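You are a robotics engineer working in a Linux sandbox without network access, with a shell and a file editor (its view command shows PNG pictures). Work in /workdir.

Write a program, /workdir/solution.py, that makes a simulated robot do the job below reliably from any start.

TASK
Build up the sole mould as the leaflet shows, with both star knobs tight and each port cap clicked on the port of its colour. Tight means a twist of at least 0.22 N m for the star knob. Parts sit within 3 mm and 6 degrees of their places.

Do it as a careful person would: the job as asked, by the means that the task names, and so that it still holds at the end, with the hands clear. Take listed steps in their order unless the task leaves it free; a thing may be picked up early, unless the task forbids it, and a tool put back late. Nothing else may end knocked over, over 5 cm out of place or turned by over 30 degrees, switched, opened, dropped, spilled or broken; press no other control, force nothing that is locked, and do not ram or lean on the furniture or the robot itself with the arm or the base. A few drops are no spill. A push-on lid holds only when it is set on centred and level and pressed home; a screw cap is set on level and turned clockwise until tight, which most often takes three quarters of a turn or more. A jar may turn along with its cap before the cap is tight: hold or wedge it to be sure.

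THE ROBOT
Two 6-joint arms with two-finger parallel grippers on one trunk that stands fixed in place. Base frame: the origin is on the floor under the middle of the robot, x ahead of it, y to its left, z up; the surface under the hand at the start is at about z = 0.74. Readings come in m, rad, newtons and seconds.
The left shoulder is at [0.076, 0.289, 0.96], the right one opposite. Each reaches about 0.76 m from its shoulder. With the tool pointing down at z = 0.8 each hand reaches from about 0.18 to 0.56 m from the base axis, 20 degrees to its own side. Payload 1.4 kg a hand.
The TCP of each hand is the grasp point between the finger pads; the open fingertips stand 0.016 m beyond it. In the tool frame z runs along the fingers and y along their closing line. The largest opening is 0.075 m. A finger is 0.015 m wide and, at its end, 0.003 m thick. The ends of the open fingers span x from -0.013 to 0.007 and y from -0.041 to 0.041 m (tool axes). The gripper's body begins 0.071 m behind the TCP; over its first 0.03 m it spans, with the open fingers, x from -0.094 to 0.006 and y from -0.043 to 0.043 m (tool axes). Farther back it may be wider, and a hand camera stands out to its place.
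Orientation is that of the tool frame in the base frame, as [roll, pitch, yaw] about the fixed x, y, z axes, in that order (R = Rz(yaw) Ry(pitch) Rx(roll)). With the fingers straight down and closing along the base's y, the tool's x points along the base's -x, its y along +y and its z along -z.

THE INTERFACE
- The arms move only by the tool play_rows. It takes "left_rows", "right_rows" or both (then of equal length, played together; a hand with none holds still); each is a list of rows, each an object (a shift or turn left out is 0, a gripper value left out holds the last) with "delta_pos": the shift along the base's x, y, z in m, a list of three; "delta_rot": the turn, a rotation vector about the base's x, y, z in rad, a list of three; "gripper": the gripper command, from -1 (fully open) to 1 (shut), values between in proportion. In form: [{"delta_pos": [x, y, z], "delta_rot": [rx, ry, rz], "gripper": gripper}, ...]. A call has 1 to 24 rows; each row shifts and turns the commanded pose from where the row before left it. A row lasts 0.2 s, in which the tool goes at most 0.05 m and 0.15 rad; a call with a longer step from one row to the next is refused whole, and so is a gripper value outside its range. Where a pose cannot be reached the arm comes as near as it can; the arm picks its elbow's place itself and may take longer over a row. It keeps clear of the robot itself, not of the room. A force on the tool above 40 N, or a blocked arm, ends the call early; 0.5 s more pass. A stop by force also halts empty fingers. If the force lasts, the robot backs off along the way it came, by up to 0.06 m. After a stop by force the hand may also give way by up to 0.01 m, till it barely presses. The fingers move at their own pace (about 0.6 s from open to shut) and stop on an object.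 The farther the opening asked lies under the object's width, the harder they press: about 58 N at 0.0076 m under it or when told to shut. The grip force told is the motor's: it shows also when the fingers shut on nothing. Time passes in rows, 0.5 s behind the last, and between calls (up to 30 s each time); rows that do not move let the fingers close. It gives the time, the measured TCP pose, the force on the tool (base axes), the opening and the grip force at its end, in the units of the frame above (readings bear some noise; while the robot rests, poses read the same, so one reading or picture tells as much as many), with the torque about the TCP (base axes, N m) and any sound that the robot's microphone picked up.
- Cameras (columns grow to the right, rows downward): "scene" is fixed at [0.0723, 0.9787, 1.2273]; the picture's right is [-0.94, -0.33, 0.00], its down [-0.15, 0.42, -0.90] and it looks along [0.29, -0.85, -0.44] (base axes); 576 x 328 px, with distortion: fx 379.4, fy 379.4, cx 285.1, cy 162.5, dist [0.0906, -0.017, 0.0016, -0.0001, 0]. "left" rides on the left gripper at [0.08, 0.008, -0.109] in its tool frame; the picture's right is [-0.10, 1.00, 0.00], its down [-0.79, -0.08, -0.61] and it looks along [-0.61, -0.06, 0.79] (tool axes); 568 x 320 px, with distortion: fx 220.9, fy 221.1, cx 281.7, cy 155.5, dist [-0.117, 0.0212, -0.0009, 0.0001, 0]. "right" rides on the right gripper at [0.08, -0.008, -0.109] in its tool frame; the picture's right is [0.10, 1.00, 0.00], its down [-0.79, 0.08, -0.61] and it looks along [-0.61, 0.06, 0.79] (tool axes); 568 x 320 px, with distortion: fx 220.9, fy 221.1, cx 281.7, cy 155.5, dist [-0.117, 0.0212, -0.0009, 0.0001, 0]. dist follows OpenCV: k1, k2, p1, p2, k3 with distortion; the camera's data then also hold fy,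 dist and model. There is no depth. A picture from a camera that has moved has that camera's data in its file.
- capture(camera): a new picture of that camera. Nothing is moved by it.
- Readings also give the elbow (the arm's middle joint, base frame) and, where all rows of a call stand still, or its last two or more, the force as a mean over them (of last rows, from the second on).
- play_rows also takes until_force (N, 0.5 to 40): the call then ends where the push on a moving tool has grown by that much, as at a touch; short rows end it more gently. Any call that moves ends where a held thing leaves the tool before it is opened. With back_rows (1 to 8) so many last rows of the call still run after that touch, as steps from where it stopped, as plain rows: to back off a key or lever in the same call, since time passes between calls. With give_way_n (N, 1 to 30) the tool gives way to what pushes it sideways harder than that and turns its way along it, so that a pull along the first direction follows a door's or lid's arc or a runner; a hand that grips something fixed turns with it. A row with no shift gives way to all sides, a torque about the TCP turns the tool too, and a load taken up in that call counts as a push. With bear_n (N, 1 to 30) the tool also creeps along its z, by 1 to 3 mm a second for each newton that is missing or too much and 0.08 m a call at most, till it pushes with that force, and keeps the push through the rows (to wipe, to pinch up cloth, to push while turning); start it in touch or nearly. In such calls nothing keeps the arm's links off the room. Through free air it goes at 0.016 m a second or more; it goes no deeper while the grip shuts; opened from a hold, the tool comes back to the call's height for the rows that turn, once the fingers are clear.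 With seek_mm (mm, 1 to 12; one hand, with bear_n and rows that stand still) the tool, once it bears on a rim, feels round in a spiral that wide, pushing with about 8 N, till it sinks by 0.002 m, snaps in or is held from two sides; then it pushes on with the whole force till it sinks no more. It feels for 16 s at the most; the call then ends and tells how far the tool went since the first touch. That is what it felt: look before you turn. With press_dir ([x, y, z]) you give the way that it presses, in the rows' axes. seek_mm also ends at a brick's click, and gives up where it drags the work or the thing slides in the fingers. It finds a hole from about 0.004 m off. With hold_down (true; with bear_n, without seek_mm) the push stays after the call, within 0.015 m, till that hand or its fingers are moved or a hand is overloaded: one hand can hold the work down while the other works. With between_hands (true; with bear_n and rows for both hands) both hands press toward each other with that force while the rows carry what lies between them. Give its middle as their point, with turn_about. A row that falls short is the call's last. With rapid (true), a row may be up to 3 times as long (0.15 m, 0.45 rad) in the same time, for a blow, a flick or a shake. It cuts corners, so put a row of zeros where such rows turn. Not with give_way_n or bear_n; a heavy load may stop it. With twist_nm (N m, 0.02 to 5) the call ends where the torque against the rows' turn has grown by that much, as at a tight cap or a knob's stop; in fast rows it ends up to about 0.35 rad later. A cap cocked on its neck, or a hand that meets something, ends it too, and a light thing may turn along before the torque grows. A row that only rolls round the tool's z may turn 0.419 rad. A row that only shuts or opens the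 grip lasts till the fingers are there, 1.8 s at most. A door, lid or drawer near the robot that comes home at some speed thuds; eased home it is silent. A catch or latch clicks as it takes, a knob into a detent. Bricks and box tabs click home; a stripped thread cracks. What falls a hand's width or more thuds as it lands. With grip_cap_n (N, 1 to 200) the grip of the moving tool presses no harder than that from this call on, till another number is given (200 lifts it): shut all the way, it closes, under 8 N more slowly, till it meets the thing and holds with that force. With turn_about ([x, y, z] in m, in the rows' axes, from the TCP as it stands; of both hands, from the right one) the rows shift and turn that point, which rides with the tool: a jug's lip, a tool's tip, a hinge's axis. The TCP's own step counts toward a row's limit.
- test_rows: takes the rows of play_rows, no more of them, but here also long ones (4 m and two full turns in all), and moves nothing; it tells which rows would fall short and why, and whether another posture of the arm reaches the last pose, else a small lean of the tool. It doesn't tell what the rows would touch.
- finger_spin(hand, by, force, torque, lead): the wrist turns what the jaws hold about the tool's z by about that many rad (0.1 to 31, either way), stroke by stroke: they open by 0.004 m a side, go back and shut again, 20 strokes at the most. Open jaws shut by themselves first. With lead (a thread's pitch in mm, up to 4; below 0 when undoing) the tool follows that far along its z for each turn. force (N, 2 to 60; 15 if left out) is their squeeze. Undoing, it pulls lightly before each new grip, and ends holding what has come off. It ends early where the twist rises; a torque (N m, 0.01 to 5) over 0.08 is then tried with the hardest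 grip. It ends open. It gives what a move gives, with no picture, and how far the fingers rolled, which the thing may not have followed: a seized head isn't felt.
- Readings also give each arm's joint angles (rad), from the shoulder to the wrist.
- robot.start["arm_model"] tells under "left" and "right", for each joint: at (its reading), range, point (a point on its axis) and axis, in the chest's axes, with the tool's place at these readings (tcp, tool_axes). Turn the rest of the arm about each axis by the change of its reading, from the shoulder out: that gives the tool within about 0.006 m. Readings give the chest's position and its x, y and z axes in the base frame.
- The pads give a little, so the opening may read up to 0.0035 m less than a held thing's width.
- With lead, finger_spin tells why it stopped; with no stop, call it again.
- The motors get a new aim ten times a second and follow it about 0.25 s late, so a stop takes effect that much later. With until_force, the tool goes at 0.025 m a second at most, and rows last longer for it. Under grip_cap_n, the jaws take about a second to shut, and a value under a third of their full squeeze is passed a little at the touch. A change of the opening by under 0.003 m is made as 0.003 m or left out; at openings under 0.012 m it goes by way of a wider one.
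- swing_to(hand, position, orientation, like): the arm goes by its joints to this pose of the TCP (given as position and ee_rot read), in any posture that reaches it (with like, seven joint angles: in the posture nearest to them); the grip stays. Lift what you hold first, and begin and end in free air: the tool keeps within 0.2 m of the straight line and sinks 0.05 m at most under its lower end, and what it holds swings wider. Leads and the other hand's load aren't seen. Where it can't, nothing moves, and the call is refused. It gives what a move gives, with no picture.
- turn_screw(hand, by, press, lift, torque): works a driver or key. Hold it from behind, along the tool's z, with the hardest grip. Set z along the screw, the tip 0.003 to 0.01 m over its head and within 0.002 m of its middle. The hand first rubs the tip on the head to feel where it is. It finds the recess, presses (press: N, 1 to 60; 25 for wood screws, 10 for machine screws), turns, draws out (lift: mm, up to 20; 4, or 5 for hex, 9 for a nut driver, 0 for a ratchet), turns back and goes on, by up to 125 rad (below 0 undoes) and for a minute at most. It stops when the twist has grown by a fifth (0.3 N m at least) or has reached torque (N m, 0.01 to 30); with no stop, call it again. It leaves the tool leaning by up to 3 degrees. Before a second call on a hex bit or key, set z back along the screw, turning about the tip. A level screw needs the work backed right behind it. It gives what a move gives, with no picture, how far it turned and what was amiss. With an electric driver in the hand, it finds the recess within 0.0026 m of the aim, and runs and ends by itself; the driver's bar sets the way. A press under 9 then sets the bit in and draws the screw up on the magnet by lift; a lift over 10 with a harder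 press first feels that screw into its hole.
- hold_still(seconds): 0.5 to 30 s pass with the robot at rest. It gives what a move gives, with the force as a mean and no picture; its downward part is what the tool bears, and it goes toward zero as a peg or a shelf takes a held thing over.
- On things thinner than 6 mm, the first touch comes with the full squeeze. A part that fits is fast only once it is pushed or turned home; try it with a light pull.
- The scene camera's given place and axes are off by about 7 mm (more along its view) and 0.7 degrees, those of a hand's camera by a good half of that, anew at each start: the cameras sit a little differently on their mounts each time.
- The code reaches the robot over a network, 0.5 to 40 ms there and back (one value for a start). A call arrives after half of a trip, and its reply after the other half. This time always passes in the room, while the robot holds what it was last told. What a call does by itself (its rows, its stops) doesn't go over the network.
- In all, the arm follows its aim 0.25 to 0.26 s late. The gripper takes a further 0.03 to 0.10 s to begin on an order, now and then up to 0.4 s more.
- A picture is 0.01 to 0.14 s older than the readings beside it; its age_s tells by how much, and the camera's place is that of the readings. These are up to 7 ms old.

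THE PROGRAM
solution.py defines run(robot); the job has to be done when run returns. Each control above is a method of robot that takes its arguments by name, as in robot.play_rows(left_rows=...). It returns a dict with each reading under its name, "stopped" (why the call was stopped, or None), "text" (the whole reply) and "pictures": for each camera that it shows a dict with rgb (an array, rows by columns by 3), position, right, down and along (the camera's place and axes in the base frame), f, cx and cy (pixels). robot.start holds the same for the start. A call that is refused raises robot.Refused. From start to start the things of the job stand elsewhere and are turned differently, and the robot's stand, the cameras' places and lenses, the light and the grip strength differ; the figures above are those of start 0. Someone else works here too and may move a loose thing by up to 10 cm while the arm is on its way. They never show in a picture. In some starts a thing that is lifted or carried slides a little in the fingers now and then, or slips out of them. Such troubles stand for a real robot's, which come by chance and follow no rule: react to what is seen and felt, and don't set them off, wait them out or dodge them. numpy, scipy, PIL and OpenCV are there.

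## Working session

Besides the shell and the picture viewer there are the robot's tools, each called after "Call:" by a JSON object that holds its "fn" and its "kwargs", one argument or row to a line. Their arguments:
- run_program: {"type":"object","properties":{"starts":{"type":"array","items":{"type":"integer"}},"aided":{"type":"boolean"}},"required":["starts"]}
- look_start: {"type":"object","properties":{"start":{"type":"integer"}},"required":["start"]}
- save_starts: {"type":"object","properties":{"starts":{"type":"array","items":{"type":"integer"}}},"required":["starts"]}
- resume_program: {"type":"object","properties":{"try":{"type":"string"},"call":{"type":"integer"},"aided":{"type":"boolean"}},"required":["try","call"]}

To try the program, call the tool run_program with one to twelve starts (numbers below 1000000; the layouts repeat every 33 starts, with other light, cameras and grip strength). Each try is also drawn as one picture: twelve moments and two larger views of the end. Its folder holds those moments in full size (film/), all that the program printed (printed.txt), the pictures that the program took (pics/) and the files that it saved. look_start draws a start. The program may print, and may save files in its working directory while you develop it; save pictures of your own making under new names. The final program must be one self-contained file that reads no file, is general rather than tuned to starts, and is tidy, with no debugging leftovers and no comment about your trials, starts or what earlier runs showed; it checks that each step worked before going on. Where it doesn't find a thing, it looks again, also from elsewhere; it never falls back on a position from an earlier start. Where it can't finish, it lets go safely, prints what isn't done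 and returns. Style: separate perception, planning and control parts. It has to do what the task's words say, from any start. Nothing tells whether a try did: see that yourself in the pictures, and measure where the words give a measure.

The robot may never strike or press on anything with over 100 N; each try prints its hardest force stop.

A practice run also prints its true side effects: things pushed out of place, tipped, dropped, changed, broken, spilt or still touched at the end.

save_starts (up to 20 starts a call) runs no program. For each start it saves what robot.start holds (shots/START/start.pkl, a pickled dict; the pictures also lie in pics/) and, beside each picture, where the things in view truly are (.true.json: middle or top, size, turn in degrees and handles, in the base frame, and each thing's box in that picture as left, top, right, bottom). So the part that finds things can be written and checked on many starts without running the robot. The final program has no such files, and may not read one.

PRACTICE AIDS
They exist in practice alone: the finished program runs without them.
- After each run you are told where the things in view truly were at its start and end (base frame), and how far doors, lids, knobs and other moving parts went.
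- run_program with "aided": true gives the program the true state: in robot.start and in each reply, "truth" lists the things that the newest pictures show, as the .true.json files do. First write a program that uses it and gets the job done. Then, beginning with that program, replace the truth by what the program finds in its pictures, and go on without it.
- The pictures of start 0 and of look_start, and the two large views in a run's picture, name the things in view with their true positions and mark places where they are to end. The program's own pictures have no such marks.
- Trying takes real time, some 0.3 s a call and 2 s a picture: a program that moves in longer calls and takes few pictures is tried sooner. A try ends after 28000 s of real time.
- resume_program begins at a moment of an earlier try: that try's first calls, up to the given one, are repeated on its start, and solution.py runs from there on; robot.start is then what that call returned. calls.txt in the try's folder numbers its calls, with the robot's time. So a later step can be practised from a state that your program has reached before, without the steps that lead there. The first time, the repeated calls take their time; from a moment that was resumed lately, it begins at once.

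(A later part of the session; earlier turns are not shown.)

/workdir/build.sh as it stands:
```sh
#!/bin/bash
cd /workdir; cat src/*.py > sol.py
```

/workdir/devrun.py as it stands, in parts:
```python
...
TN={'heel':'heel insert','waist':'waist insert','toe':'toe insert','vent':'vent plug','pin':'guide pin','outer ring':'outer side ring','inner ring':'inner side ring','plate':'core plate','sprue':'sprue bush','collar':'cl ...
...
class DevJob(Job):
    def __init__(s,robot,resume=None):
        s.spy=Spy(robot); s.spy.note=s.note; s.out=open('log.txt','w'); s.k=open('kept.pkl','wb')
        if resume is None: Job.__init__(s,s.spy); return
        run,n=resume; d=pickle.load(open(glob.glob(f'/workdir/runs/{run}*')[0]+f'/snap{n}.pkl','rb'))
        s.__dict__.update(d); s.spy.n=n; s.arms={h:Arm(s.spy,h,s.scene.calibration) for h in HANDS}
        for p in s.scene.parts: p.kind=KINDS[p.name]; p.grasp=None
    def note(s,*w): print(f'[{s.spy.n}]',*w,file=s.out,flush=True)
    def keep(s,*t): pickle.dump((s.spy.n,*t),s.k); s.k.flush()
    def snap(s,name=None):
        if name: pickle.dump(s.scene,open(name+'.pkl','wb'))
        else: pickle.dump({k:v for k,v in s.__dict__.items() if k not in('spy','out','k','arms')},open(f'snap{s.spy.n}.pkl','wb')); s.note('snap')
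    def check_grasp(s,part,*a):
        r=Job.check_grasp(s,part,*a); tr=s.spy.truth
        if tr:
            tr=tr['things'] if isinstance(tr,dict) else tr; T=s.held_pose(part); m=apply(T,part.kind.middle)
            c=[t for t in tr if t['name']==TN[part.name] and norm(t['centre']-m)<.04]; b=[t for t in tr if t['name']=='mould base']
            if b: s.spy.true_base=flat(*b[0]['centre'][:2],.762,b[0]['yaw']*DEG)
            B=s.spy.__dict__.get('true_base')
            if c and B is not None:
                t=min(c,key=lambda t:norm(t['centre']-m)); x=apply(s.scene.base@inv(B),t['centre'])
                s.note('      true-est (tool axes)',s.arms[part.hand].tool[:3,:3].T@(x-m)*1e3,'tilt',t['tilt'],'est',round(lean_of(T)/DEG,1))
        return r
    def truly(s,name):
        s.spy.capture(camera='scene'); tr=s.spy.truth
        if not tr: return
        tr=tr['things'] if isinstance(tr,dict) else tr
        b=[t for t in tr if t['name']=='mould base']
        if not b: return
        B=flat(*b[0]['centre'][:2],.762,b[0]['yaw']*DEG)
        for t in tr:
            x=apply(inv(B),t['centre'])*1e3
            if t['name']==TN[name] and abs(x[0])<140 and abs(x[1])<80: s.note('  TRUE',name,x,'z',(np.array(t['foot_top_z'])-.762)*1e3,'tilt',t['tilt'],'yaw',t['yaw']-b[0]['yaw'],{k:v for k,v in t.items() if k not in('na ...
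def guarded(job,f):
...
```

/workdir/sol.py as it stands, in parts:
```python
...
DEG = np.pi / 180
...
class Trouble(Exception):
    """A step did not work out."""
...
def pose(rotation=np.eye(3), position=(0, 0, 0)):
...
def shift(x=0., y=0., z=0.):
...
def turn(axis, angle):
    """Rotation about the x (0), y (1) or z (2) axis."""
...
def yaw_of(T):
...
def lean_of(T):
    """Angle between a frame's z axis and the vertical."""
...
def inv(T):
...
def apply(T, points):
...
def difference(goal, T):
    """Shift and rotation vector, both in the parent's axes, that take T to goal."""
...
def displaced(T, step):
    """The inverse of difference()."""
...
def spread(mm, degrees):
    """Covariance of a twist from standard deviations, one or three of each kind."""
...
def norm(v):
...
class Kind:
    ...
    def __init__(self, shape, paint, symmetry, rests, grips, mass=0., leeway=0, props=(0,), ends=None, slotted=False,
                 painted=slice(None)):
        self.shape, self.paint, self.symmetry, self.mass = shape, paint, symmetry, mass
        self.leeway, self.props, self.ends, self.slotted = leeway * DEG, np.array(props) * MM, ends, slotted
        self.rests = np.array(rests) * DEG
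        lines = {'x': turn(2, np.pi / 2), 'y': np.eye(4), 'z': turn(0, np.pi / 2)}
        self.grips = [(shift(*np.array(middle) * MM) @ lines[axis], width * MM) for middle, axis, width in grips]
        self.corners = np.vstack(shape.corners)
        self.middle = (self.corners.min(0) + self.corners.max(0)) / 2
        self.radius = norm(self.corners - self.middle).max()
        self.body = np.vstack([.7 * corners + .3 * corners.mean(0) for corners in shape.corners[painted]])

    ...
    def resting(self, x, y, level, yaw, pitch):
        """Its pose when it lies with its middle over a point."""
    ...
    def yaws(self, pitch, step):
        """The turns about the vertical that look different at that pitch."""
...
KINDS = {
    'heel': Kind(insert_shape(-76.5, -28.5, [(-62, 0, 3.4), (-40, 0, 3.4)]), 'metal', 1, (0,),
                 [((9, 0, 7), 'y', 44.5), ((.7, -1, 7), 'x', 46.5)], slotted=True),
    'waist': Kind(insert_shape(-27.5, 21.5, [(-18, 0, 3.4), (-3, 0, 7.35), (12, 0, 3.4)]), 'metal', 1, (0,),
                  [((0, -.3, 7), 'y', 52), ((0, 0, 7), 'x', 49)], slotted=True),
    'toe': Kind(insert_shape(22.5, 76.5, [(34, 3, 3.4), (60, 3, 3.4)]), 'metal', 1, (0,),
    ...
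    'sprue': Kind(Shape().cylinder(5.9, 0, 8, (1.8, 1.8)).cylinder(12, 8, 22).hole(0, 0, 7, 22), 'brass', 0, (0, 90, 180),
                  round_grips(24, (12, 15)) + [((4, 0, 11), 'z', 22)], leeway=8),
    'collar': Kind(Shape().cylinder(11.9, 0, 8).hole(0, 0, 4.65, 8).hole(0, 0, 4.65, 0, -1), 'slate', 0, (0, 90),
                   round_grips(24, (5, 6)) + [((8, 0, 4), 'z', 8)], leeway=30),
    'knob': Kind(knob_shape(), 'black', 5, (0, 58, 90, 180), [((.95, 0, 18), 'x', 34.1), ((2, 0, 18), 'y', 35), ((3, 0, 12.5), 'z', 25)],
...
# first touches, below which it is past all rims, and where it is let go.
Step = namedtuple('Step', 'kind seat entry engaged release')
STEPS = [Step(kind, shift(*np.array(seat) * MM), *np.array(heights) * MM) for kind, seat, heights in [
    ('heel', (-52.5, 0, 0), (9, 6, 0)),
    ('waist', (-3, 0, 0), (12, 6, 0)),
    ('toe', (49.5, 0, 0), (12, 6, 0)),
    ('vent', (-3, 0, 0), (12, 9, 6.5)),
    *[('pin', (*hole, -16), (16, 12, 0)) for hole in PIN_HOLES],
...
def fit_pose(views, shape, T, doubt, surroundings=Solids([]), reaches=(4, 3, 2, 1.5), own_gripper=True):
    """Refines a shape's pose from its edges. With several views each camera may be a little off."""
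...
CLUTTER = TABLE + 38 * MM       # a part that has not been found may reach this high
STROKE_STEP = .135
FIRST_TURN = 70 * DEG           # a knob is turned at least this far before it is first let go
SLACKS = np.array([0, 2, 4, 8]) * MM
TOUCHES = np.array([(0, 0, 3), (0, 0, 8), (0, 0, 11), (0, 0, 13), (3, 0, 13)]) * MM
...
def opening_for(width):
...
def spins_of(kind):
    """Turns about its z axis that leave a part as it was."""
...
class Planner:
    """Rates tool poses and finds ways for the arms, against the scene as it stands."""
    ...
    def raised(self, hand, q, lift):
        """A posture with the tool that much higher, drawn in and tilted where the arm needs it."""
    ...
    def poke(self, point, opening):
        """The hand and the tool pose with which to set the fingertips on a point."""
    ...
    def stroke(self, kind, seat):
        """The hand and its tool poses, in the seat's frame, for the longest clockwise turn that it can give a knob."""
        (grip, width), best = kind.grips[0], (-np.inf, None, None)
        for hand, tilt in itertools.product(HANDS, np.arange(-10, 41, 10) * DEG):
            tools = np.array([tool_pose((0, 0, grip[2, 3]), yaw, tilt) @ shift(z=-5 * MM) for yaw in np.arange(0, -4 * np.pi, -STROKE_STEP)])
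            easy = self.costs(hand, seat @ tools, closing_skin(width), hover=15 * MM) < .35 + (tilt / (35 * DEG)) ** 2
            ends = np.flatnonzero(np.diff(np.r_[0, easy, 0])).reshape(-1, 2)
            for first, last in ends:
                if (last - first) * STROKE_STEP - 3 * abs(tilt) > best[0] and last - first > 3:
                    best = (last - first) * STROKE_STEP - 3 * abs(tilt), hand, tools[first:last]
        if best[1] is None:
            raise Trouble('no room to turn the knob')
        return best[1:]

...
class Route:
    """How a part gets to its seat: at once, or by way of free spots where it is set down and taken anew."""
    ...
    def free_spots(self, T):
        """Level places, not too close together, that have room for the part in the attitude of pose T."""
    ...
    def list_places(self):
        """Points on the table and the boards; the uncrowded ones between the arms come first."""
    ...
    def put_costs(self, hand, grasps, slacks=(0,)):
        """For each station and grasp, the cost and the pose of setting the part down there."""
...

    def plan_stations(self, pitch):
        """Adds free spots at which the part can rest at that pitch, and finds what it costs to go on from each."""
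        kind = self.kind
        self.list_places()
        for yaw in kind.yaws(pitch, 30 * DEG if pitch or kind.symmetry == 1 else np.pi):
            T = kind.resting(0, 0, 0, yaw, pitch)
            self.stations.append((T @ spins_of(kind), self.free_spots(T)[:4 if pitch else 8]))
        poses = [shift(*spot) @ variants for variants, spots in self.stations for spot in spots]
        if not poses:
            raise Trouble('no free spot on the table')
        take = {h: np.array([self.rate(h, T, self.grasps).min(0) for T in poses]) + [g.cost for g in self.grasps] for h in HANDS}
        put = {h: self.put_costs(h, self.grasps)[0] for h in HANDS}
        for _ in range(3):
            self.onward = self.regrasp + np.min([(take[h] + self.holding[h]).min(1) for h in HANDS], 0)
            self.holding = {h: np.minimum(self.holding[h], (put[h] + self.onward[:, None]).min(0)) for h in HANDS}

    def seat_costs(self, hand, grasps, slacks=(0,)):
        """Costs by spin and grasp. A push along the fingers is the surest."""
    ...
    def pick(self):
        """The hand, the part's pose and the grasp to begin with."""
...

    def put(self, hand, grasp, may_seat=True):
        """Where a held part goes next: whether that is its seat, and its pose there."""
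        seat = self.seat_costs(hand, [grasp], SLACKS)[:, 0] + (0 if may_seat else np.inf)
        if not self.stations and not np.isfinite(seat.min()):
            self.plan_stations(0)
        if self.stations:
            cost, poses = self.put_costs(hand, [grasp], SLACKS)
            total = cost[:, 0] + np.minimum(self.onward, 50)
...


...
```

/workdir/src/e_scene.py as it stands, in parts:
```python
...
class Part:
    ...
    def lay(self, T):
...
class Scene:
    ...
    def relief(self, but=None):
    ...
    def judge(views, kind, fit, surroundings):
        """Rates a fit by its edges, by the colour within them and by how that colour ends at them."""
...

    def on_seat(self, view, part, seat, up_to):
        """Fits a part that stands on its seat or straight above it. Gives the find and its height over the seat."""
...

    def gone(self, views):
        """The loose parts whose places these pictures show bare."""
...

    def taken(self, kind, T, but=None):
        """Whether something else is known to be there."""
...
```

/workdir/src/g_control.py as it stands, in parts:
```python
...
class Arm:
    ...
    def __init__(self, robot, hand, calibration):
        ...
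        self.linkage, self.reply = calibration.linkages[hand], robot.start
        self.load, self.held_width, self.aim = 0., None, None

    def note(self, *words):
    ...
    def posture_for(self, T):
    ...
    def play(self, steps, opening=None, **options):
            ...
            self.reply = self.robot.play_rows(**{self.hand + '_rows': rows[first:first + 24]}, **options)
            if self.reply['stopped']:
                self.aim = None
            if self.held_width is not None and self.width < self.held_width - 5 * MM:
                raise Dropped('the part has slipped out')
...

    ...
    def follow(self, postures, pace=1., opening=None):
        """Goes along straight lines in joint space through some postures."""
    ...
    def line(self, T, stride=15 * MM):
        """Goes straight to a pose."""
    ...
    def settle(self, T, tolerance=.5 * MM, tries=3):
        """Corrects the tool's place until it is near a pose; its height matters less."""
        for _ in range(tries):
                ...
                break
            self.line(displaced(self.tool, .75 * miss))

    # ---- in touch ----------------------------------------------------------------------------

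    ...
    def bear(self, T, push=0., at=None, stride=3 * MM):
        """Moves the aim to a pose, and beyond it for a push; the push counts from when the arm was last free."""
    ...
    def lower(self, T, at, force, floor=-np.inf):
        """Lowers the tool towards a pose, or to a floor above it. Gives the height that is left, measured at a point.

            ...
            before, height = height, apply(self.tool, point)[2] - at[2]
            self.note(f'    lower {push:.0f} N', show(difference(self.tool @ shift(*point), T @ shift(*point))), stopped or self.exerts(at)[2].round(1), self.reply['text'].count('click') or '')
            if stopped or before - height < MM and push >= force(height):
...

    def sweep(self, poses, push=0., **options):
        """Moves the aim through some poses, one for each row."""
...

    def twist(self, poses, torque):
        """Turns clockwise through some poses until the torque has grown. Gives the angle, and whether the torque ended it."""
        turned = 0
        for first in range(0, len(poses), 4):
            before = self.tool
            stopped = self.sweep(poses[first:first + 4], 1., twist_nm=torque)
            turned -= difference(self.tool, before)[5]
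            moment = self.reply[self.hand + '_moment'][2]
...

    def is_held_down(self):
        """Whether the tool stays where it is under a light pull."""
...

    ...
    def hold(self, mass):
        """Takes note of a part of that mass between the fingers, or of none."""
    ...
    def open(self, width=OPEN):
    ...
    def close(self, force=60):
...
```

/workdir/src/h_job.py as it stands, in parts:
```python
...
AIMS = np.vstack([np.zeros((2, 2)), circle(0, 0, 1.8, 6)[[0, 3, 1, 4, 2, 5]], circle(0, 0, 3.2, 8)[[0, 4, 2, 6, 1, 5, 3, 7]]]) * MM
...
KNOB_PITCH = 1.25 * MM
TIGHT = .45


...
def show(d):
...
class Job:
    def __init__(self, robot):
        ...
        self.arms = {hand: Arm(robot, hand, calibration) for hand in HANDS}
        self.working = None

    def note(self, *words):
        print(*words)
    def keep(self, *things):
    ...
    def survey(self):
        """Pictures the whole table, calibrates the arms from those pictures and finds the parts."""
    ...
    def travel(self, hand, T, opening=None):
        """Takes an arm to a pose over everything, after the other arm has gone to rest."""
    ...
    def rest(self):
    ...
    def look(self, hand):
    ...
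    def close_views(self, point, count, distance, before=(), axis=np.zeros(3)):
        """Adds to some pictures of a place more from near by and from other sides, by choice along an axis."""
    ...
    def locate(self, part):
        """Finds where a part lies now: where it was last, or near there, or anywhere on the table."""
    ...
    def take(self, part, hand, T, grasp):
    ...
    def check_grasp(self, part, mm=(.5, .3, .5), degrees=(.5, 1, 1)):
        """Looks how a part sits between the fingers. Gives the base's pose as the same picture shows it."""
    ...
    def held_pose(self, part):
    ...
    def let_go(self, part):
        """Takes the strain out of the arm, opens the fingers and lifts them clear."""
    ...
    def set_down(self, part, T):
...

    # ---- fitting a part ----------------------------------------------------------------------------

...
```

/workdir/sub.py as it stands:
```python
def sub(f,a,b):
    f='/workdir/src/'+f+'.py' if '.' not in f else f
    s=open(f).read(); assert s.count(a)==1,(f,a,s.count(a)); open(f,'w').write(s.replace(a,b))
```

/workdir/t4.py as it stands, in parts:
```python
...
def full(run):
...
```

```bash
cd /workdir && python - <<'EOF'
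s=open('src/h_job.py').read()
i=s.index('    # ---- fitting a part ---')
s=s[:i]+'''    def put_aside(self, part):
        """Frees the hand of a part: on a free spot if there is one, else on whatever lies below."""
        try:
            self.set_down(part, Route(Planner(self.scene, part), part, None).aside(part.hand, part.grasp))
        except Dropped:
            self.lose(part)
        except Trouble:
            T = self.held_pose(part)
            corners = apply(T, part.kind.corners)
            T = shift(z=(self.scene.relief().at(corners) - corners[:, 2]).max()) @ T
            self.arms[part.hand].lower(T @ part.grasp.tool, apply(T, part.kind.middle), lambda height: 0)
            self.let_go(part)

    def lose(self, part):
        """Takes note that a part has left the fingers, and lifts them."""
        arm, spot = self.arms[part.hand], apply(self.held_pose(part), part.kind.middle)
        part.pose, part.hand, part.spot = None, None, np.r_[spot[:2], self.scene.relief().at(spot) + .01]
        arm.hold(None)
        arm.follow([Planner(self.scene).raised(arm.hand, arm.posture, 20 * MM)])

    # ---- fitting a part ----------------------------------------------------------------------------

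    def insert(self, part, step, seat):
        """Brings a held part onto its seat, given in the base's frame. Tells whether it went there."""
        arm, scene, heavy = self.arms[part.hand], self.scene, part.kind.mass > 0
        self.travel(part.hand, shift(z=step.entry + 22 * MM) @ scene.base @ seat @ part.grasp.tool)
        self.check_grasp(part)
        for aim in AIMS:
            arm.line(shift(z=step.entry + 8 * MM) @ scene.base @ seat @ part.grasp.tool, 5 * MM)
            T = shift(*aim) @ self.check_grasp(part) @ seat
            above = shift(z=step.entry + 2.5 * MM) @ T @ part.grasp.tool
            if arm.settle(above, .4 * MM, 4) > 4 * MM:
                self.note('  stuck over seat', show(difference(arm.tool, above)))
                break
            self.note('  over seat', show(difference(self.held_pose(part), shift(z=step.entry) @ T)))
            arm.snapped = False
            height = arm.lower(T @ part.grasp.tool, apply(T, part.kind.middle),
                               lambda height: 0 if height < 0 else 12 if heavy and MM < height < step.engaged else 4, step.release or -np.inf)
            if part.name == 'knob':
                fitted = self.start_thread(part, shift(z=height) @ T)
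            elif part.name.endswith('cap'):
                fitted = height < step.engaged and self.click_on(part, T)
            else:
                fitted = height < (3 * MM if heavy else step.engaged)
            self.note('  fitted', fitted, round(height * 1e3, 1))
            if fitted:
                return True
            arm.bear(shift(z=step.entry + 5 * MM) @ T @ part.grasp.tool, stride=5 * MM)
        arm.bear(shift(z=HOVER) @ arm.tool, stride=5 * MM)
        return False

    def click_on(self, part, T):
        """Pushes a cap home until it is heard to snap. Tells whether it is fast."""
        arm, at = self.arms[part.hand], apply(T, part.kind.middle)
        for push in CAP_PUSHES:
            if arm.snapped or arm.bear(shift(z=-MM) @ T @ part.grasp.tool, push, at):
                break
            self.note(f'    push {push}', arm.snapped, arm.reply[part.hand + '_wrist_force'], show(difference(self.held_pose(part), T)))
        return arm.snapped or arm.is_held_down()

    def start_thread(self, part, T):
        """Turns a knob that stands on its stud, and tells by a light pull whether the thread has taken."""
        arm = self.arms[part.hand]
        arm.sweep([T @ shift(z=-2 * MM) @ turn(2, -angle) @ part.grasp.tool for angle in np.arange(STROKE_STEP, FIRST_TURN, STROKE_STEP)], 3.)
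        return arm.is_held_down()

    def press(self, part, seat, height):
        """Pushes a part that stands too high down with the fingertips."""
        top = apply(self.scene.base @ seat, (0, 0, part.kind.corners[:, 2].max()))
        hand, T = Planner(self.scene, part).poke(top, part.kind.bore)
        arm = self.arms[hand]
        self.travel(hand, shift(z=height + 25 * MM) @ T, part.kind.bore)
        self.look(hand)
        arm.line(shift(z=height + 6 * MM) @ T, 5 * MM)
        arm.settle(shift(z=height + 4 * MM) @ T)
        arm.lower(T, top, lambda height: 10 * (height > 0))
        arm.bear(shift(z=25 * MM) @ T, stride=8 * MM)

    def check_seat(self, part, step, seat):
        """Looks whether a part sits on its seat, from near by if that is in doubt, and presses it home if it stands high."""
        kind, scene, views = part.kind, self.scene, [self.look(self.working)]
        for presses in range(3):
            for count in (2, 0):
                find, height = scene.on_seat(views, part, seat, step.entry + 4 * MM)
                self.note('  on seat', len(views), f'{find.share:.2f} paint {find.paint:.2f} ends {find.ends:.1f} height {height * 1e3:.1f}')
                self.keep('seated', part.name, views, find.pose)
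                seen, home = find.share > (.6 if count else .45), height < step.play
                if seen and home:
                    part.seat = shift(z=step.entry * (part.name == 'knob')) @ seat
                    return True
                part.lay(find.pose if seen else shift(z=step.entry) @ scene.base @ seat)
                views = self.close_views(apply(scene.base @ seat, kind.middle), count, max(.175, 2 * kind.radius), views)
            if not seen or presses == 2:
                return False
            self.press(part, seat, height)
            views = [self.look(self.working)]

    def choose(self, step):
        """Of several like parts, the one that lies as far to the left as this seat does among theirs."""
        parts = [p for p in self.scene.parts if p.name == step.kind and p.seat is None]
        seats = sorted([s for s in STEPS if s.kind == step.kind][-len(parts):], key=lambda s: (self.scene.base @ s.seat)[1, 3])
        parts.sort(key=lambda p: 0 if p.spot is None else p.spot[1])
        return next(part for part, other in zip(parts, seats) if other is step)

    def carry(self, part, step):
        """Takes a part one stage on its way: onto its seat, or to a spot where it can be taken better. Tells whether it is seated."""
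        route = Route(Planner(self.scene, part), part, self.scene.base @ shift(z=step.release) @ step.seat)
        hand, T, grasp = route.pick()
        self.note(part.name, hand, f'cost {route.total:.1f} tilt {np.arccos(-(T @ grasp.tool)[2, 2]) / DEG:.0f} touch {grasp.touch * 1e3}')
        self.take(part, hand, T, grasp)
        at_seat, T = route.put(hand, part.grasp)
        if not at_seat:
            self.set_down(part, T)
            return False
        seat = step.seat @ inv(route.seat) @ T
        if not self.insert(part, step, seat):
            raise Trouble(f'the {part.name} does not go in')
        seat = seat @ turn(2, yaw_of(inv(self.scene.base @ seat) @ self.held_pose(part)) * (part.name == 'knob'))
        self.let_go(part)
        return self.check_seat(part, step, seat)

    def install(self, step):
        """Seats the part of one step, and gives that part."""
        part = self.choose(step)
        for _ in range(12):
            self.locate(part)
            try:
                if self.carry(part, step):
                    return part
            except Dropped as trouble:
                self.note(trouble)
                self.lose(part)
                near = norm((part.spot - apply(self.scene.base @ step.seat, part.kind.middle))[:2]) < 8 * MM
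                if near and not step.fastened and self.check_seat(part, step, step.seat):
                    return part
            except Trouble as trouble:
                self.note(trouble)
                if part.hand:
                    self.put_aside(part)
        raise Trouble(f'the {part.name} does not go onto its seat')

    # ---- clamping ----------------------------------------------------------------------------------

    def turn_knob(self, part, most):
        """Turns a knob clockwise, stroke by stroke, by an angle or until it is tight. Tells whether it is tight."""
        hand, tools = Planner(self.scene, part).stroke(part.kind, self.scene.base @ part.seat)
        arm, opening, tight = self.arms[hand], opening_for(part.kind.grips[0][1]), False
        self.travel(hand, shift(z=HOVER) @ self.scene.base @ part.seat @ tools[0], opening)
        seen = self.look(hand).base
        base = self.scene.base if seen is None else seen
        while most > 0 and not tight:
            stroke = base @ part.seat @ tools[:2 + int(most / STROKE_STEP)]
            arm.line(shift(z=3 * MM) @ stroke[0])
            arm.settle(stroke[0], .7 * MM)
            if abs(arm.close() - part.kind.grips[0][1]) > 6 * MM:
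                raise Trouble('the fingers missed the knob')
            turned, tight = arm.twist(stroke[1:], KNOB_TORQUE)
            self.note('  stroke', round(turned / DEG), tight, arm.width, arm.reply[hand + '_moment'][2])
            most -= max(turned, STROKE_STEP)
            part.seat = shift(z=-turned / (2 * np.pi) * KNOB_PITCH) @ part.seat
            arm.bear(arm.tool)
            arm.open(opening)
            if most > 0 and not tight:
                arm.follow([arm.posture_for(shift(z=3 * MM) @ T) for T in stroke[::-1]])
        arm.line(shift(z=HOVER) @ arm.tool, 10 * MM)
        return tight

    def clamp(self, knobs, steps):
        """Tightens the knobs in turn. One is run down first, or the other would lever the plate up."""
        self.turn_knob(knobs[1], 4.5 * 2 * np.pi)
        for index in (0, 1, 0, 1):
            for _ in range(3):
                tight = self.turn_knob(knobs[index], 8 * 2 * np.pi)
                height = knobs[index].seat[2, 3] - steps[index].seat[2, 3]
                self.note('knob', index, tight, round(height * 1e3, 1))
                if not tight or height < 2.5 * MM:
                    break
            if not tight or height > 2.5 * MM:
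                raise Trouble('a knob does not get tight')

    # ---- the whole job -------------------------------------------------------------------------------

    def build(self):
        self.survey()
        while self.to_do:
            steps = [step for step in self.to_do if step.kind == self.to_do[0].kind]
            parts = [self.install(step) for step in steps]
            if steps[0].kind == 'knob':
                self.clamp(parts, steps)
            del self.to_do[:len(steps)]

    def stand_clear(self):
        for part in self.scene.parts:
            if part.hand:
                self.put_aside(part)
        if self.working:
            self.arms[self.working].open(self.arms[self.working].width + 10 * MM)
        self.rest()


def run(robot):
    job = Job(robot)
    for stage in (job.build, job.stand_clear):
        try:
            stage()
        except (Trouble, robot.Refused) as trouble:
            print(f'Stopped: {trouble}.')
    print('Not done: ' + ', '.join(step.kind for step in job.to_do) if job.to_do else 'The mould is built up.')
'''
s=s.replace('TIGHT = .45\n','KNOB_TORQUE = .5     # N m; the leaflet asks for 0.22 at least\nCAP_PUSHES = range(6, 35, 4)\n')
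s=s.replace("        self.working = None\n\n    def note","        self.working, self.to_do = None, list(STEPS)\n\n    def note")
open('src/h_job.py','w').write(s)
from sub import sub
s=open('src/g_control.py').read()
i=s.index('    def twist('); j=s.index('    def is_held_down')
s=s[:i]+'''    def twist(self, poses, torque):
        """Turns clockwise through some poses until the torque has grown by so much. Gives the angle, and whether it has."""
        before = yaw_of(self.tool)
        stopped = self.sweep(poses, 1., twist_nm=torque)
        return (before - yaw_of(self.tool) + .5) % (2 * np.pi) - .5, 'torque' in (stopped or '')

'''+s[j:]
open('src/g_control.py','w').write(s)
sub('g_control','''        """Corrects the tool's place until it is near a pose; its height matters less."""''','''        """Corrects the tool's place until it is near a pose; its height matters less. Gives the miss that is left."""''')
sub('g_control','''            self.line(displaced(self.tool, .75 * miss))
''','''            self.line(displaced(self.tool, .75 * miss))
        return norm(difference(T, self.tool)[:3] * (1, 1, .5))
''')
sub('g_control','''self.load, self.held_width, self.aim = 0., None, None
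''','''self.load, self.held_width, self.aim, self.snapped = 0., None, None, False
''')
sub('g_control','''            if self.reply['stopped']:
                self.aim = None
''','''            self.snapped |= any(sound in self.reply['text'].partition('heard:')[2] for sound in ('snap', 'click'))
            if self.reply['stopped']:
                self.aim = None
''')
sub('g_control',", self.reply['text'].count('click') or '')",")")
sub('c_mould',"""Step = namedtuple('Step', 'kind seat entry engaged release')
STEPS""","""class Step(namedtuple('Step', 'kind seat entry engaged release')):
    @property
    def fastened(self):
        return self.kind == 'knob' or self.kind.endswith('cap')

    @property
    def play(self):
        return self.entry + 2.5 * MM if self.kind == 'knob' else 3.5 * MM if self.fastened else 2.2 * MM


STEPS""")
sub('c_mould',"painted=slice(None)):","painted=slice(None), bore=0):")
sub('c_mould',"        self.rests = np.array(rests) * DEG\n","        self.rests, self.bore = np.array(rests) * DEG, bore * MM\n")
sub('c_mould',"((0, 0, 7), 'x', 49)], slotted=True)","((0, 0, 7), 'x', 49)], slotted=True, bore=24)")
sub('c_mould',"'z', 22)], leeway=8)","'z', 22)], leeway=8, bore=16)")
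sub('c_mould',"'z', 8)], leeway=30)","'z', 8)], leeway=30, bore=14)")
s=open('src/e_scene.py').read()
i=s.index('    def on_seat('); j=s.index('    def gone(')
s=s[:i]+'''    def on_seat(self, views, part, seat, up_to):
        """Fits a part that stands on its seat or straight above it. Gives the find and its height over the seat."""
        seat = (self.base if len(views) > 1 or views[0].base is None else views[0].base) @ seat
        surroundings = self.surroundings(seat[:3, 3], part.kind.radius, part)
        finds = [self.judge(views, part.kind, fit_pose(views, part.kind.shape, shift(z=z) @ seat, spread(np.array([.4, .4, 1]), .5),
                                                       surroundings, (2, 1.5)), surroundings)
                 for z in np.arange(0, up_to, 2.5 * MM)]
        find = max(finds, key=lambda find: find.share - .05 * (find is not finds[0]))
        return find, find.pose[2, 3] - seat[2, 3]

'''+s[j:]
open('src/e_scene.py','w').write(s)
sub('f_planning','''    def put(self, hand, grasp, may_seat=True):
        """Where a held part goes next: whether that is its seat, and its pose there."""
        seat = self.seat_costs(hand, [grasp], SLACKS)[:, 0] + (0 if may_seat else np.inf)
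''','''    def aside(self, hand, grasp):
        """The easiest pose in which to set a held part down on a free spot."""
        self.list_places()
        for pitch in self.kind.rests[::-1] if self.part.name == 'pin' else self.kind.rests:
            self.add_stations(pitch)
            cost, poses = self.put_costs(hand, [grasp], SLACKS)
            if cost.min(initial=np.inf) < 6:
                break
        if not np.isfinite(cost.min(initial=np.inf)):
            raise Trouble(f'no place to put the {self.part.name}')
        return poses[cost.argmin(), 0]

    def put(self, hand, grasp):
        """Where a held part goes next: whether that is its seat, and its pose there."""
        seat = self.seat_costs(hand, [grasp], SLACKS)[:, 0]
''')
sub('f_planning','''    def plan_stations(self, pitch):
        """Adds free spots at which the part can rest at that pitch, and finds what it costs to go on from each."""
        kind = self.kind
        self.list_places()
        for yaw in kind.yaws(pitch, 30 * DEG if pitch or kind.symmetry == 1 else np.pi):
            T = kind.resting(0, 0, 0, yaw, pitch)
            self.stations.append((T @ spins_of(kind), self.free_spots(T)[:4 if pitch else 8]))
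''','''    def add_stations(self, pitch):
        """Adds free spots at which the part can rest at that pitch."""
        for yaw in self.kind.yaws(pitch, 30 * DEG if pitch or self.kind.symmetry == 1 else np.pi):
            T = self.kind.resting(0, 0, 0, yaw, pitch)
            self.stations.append((T @ spins_of(self.kind), self.free_spots(T)[:4 if pitch else 8]))

    def plan_stations(self, pitch):
        """Adds stations, and finds what it costs to go on from each."""
        self.list_places()
        self.add_stations(pitch)
''')
sub('f_planning',"STROKE_STEP = .135\n","STROKE_STEP = .135\nSTROKE_ROWS = 24\n")
sub('f_planning',"""                if (last - first) * STROKE_STEP - 3 * abs(tilt) > best[0] and last - first > 3:
                    best = (last - first) * STROKE_STEP - 3 * abs(tilt), hand, tools[first:last]
""","""                if (last - first) * STROKE_STEP - 3 * abs(tilt) > best[0] and last - first > 3:
                    best = (last - first) * STROKE_STEP - 3 * abs(tilt), hand, tools[max(first, (first + last - STROKE_ROWS) // 2):last][:STROKE_ROWS + 1]
""")
EOF
sed -n '/def in_hand/,/return steady/p' src/e_scene.py; grep -n "in hand\|true-est\|^\[[0-9]*\] pin\|over seat" runs/021_start1/log.txt | cut -c1-150 | tail -32
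```

```text
    def in_hand(self, view, part, doubt):
        """Fits a part between the fingers, and gives its pose in the tool frame. The doubt is about the point of contact."""
        kind, T, A = part.kind, view.tool @ part.grasp.held, adjoint(part.grasp.contact)
        steady = self.judge([view], kind, fit_pose([view], kind.shape, T, A @ doubt @ A.T), Solids([]))
        if steady.share < .85:
            fall = np.r_[view.tool[2, :3] * (1, 0, 1) * 5 * MM, 0, 0, 0]
            doubt = A @ (spread(np.array([2, .3, 2]), np.array([1, 7, 1.5])) + np.outer(fall, fall)) @ A.T
            T = search_pose([view], kind.shape, T, doubt, blurs=(3, 2, 1.5, 1))
            slid = self.judge([view], kind, fit_pose([view], kind.shape, T, doubt / 9, reaches=(3, 2, 1.5)), Solids([]))
            if slid.share > max(steady.share + .18, .55) and slid.paint > .8 * steady.paint:
                steady = slid
        return steady._replace(pose=inv(view.tool) @ steady.pose)
156:[379]   over seat [ 0.6  1.   2.9  0.2 -0.1  0. ]
161:[386]   in hand 0.81 p0.55 e0.0 [-0.3 -0.   0.  -0.  -1.   0. ] base [ 0.1 -0.6  0.5 -0.   0.1 -0. ]
162:[389]   over seat [-0.2  0.2  2.5  0.2  0.   0.1]
171:[400]   in hand 0.76 p0.57 e0.0 [ 0.  -0.1  0.  -0.1 -0.2  0.2] base [-0.1 -0.3  0.3 -0.1  0.   0. ]
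172:[404]   over seat [-1.4 -0.7 -0.6 -0.1  0.3  0. ]
182:[416]   in hand 0.65 p0.94 e0.0 [-12.    0.5 -14.   -1.5   1.8  -3.2] base [-1.  -0.9  1.6 -0.   0.2 -0.1]
183:[420]   over seat [ 2.8  1.6  5.7  0.5 -0.9 -0.1]
189:[428]   in hand 0.53 p0.94 e0.0 [-0.  -0.1 -0.2 -0.   0.1  0.1] base [-0.8 -0.3  0.3 -0.3  0.2  0. ]
190:[432]   over seat [ 0.2 -0.3  4.5 -0.2  0.3  0.1]
195:[439]   in hand 0.69 p0.82 e0.0 [-1.7 -0.5  3.3  0.7 -3.5  0.5] base [-0.3  0.3  0.3 -0.1  0.1 -0. ]
196:[443]   over seat [ 0.8  3.3  0.8  0.2 -0.1  0.5]
200:[449]   in hand 0.31 p0.80 e0.0 [-0.1  0.1 -0.  -0.1 -0.1  0.1] base [-0.8 -2.   0.4 -0.1  0.2 -0.1]
201:[453]   over seat [-13.  -15.6  16.9  -3.1   2.4  -1.1]
205:[459]   in hand 0.50 p0.84 e0.0 [ 0.2  0.1  0.2 -0.1 -0.1  0.2] base [ 0.5  0.8 -0.7  0.  -0.1  0.1]
206:[463]   over seat [ 2.4 -0.1 14.6  0.3 -0.2 -0.6]
212:[471]   in hand 0.19 p0.92 e0.0 [ 0.1  0.   0.1 -0.   0.1  0. ] base [ 0.1  0.2 -1.9 -0.1 -0.1  0.1]
213:[475]   over seat [-6.5  0.9 18.9  1.2  1.8 -1.3]
219:[483]   in hand 0.31 p0.91 e0.0 [-0.4  0.1 -0.1 -0.1 -0.4  0.2] base [ 0.7 -1.3  0.6 -0.1 -0.2 -0.1]
220:[487]   over seat [ 1.8  2.7  0.5  0.4 -0.5  0.4]
224:[493]   in hand 0.19 p0.82 e0.0 [-0.1 -0.1 -0.   0.1 -0.  -0.1] base [-0.5 -1.9  1.  -0.1  0.1 -0.1]
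225:[497]   over seat [ 0.5 -2.8 14.6 -0.6  0.1 -0.6]
229:[503]   in hand 0.19 p0.87 e0.0 [ 0.1 -0.   0.1  0.   0.  -0. ] base [ 0.7  1.1 -1.3 -0.  -0.1  0.2]
230:[507]   over seat [-0.4  1.1 10.3  0.4  0.4 -0.2]
233:[512]   in hand 0.12 p0.88 e0.0 [-0.1  0.  -0.  -0.  -0.1  0. ] base [ 0.8 -0.1 -0.5 -0.  -0.1  0.1]
234:[516]   over seat [ 0.5  0.2 14.5  0.2  0.3 -0.8]
239:[523]   in hand 0.19 p0.85 e0.0 [-0. -0. -0.  0.  0. -0.] base None
240:[527]   over seat [-10.2  10.3  17.3   2.7   2.4  -0.8]
247:[536]   in hand 0.50 p0.93 e0.0 [ 0.1  0.1  0.5  0.1 -0.5 -0.2] base [ 0.2 -1.8  1.1 -0.2 -0.  -0.1]
248:[540]   over seat [ 2.2  1.6  0.6  0.3 -0.6  0.2]
252:[546]   in hand 0.38 p0.82 e0.0 [-0.2  0.  -0.2 -0.   0.   0.1] base [-0.7 -1.4  1.2 -0.   0.  -0.1]
253:[550]   over seat [-0.4  4.5 -0.8  0.9  0.1  0.3]
257:[557]   in hand 0.38 p0.79 e0.0 [ 0.   0.  -0.  -0.   0.1  0. ] base [-0.1  0.7  0.9  0.1 -0.   0. ]
```

```bash
cd /workdir && df -h . | tail -1 && du -sh runs && python - <<'EOF'
from sub import sub
sub('e_scene',"if steady.share < .85:","if steady.share < .7:")
sub('e_scene',"if slid.share > max(steady.share + .18, .55) and","if slid.share > max(steady.share + .3, .7) and")
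sub('/workdir/devrun.py',"""        r=Job.check_grasp(s,part,*a); tr=s.spy.truth
""","""        g0=part.grasp; r=Job.check_grasp(s,part,*a); tr=s.spy.truth
""")
sub('/workdir/devrun.py',"""'est',round(lean_of(T)/DEG,1))
""","""'est',round(lean_of(T)/DEG,1))
                s.keep('truth',part.name,[],dict(g0=tuple(g0),doubt=a,centre=x,t=t,dyaw=yaw_of(s.scene.base@inv(B))))
""")
sub('/workdir/devrun.py',"""    def truly(s,name):""","""    def install(s,step):
        s.snap(); s.note('STEP',[k for k,x in enumerate(STEPS) if x is step][0],step.kind,'t',s.spy.last and s.spy.last['clock'])
        p=Job.install(s,step); s.truly(step.kind); return p
    def truly(s,name):""")
sub('/workdir/devrun.py',"""        s.spy.capture(camera='scene'); tr=s.spy.truth
        if not tr: return
""","""        if not s.spy.truth: return
        s.spy.capture(camera='scene'); tr=s.spy.truth
""")
sub('/workdir/devrun.py',"if t['name']==TN[name] and abs(x[0])<140 and abs(x[1])<80: s.note('  TRUE',name,x,'z',(np.array(t['foot_top_z'])-.762)*1e3,'tilt',t['tilt'],'yaw',t['yaw']-b[0]['yaw'],{k:v for k,v in t.items() if k not in('name','centre','yaw','tilt','foot_top_z','box')})",
"if t['name']==TN[name] and abs(x[0])<140 and abs(x[1])<80: s.note('  TRUE',name,x,'z',(np.array(t['foot_top_z'])-.762)*1e3,'tilt',t['tilt'],'yaw',t['yaw']-b[0]['yaw'])")
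sub('/workdir/devrun.py',"""        for p in s.scene.parts: p.kind=KINDS[p.name]; p.grasp=None
""","""        for p in s.scene.parts: p.kind=KINDS[p.name]; p.grasp=None
        s.to_do=STEPS[sum(p.seat is not None for p in s.scene.parts):]; s.survey=lambda:None
""")
sub('/workdir/devrun.py',"if k not in('spy','out','k','arms')}","if k not in('spy','out','k','arms','survey')}")
open('/workdir/devrun.py','a').write('''def full(robot,resume=None):
    job=DevJob(robot,resume); t=time.time()
    for stage in (job.build,job.stand_clear):
        try: stage()
        except Exception as e: job.note(traceback.format_exc()[-900:]); print('STOP',repr(e)[:100])
    job.note('END',[s.kind for s in job.to_do],'real',round(time.time()-t),'cpu',round(time.process_time())); print('left',len(job.to_do)); job.snap('scene')
''')
EOF
./build.sh && cat > solution.py <<'EOF'
import sys; sys.path.insert(0,'/workdir')
from devrun import *
def run(robot): full(robot)
EOF
python -c "import devrun"
```

```text
/dev/vda        252G  4.5G   77G   6% /
1.6G	runs
```

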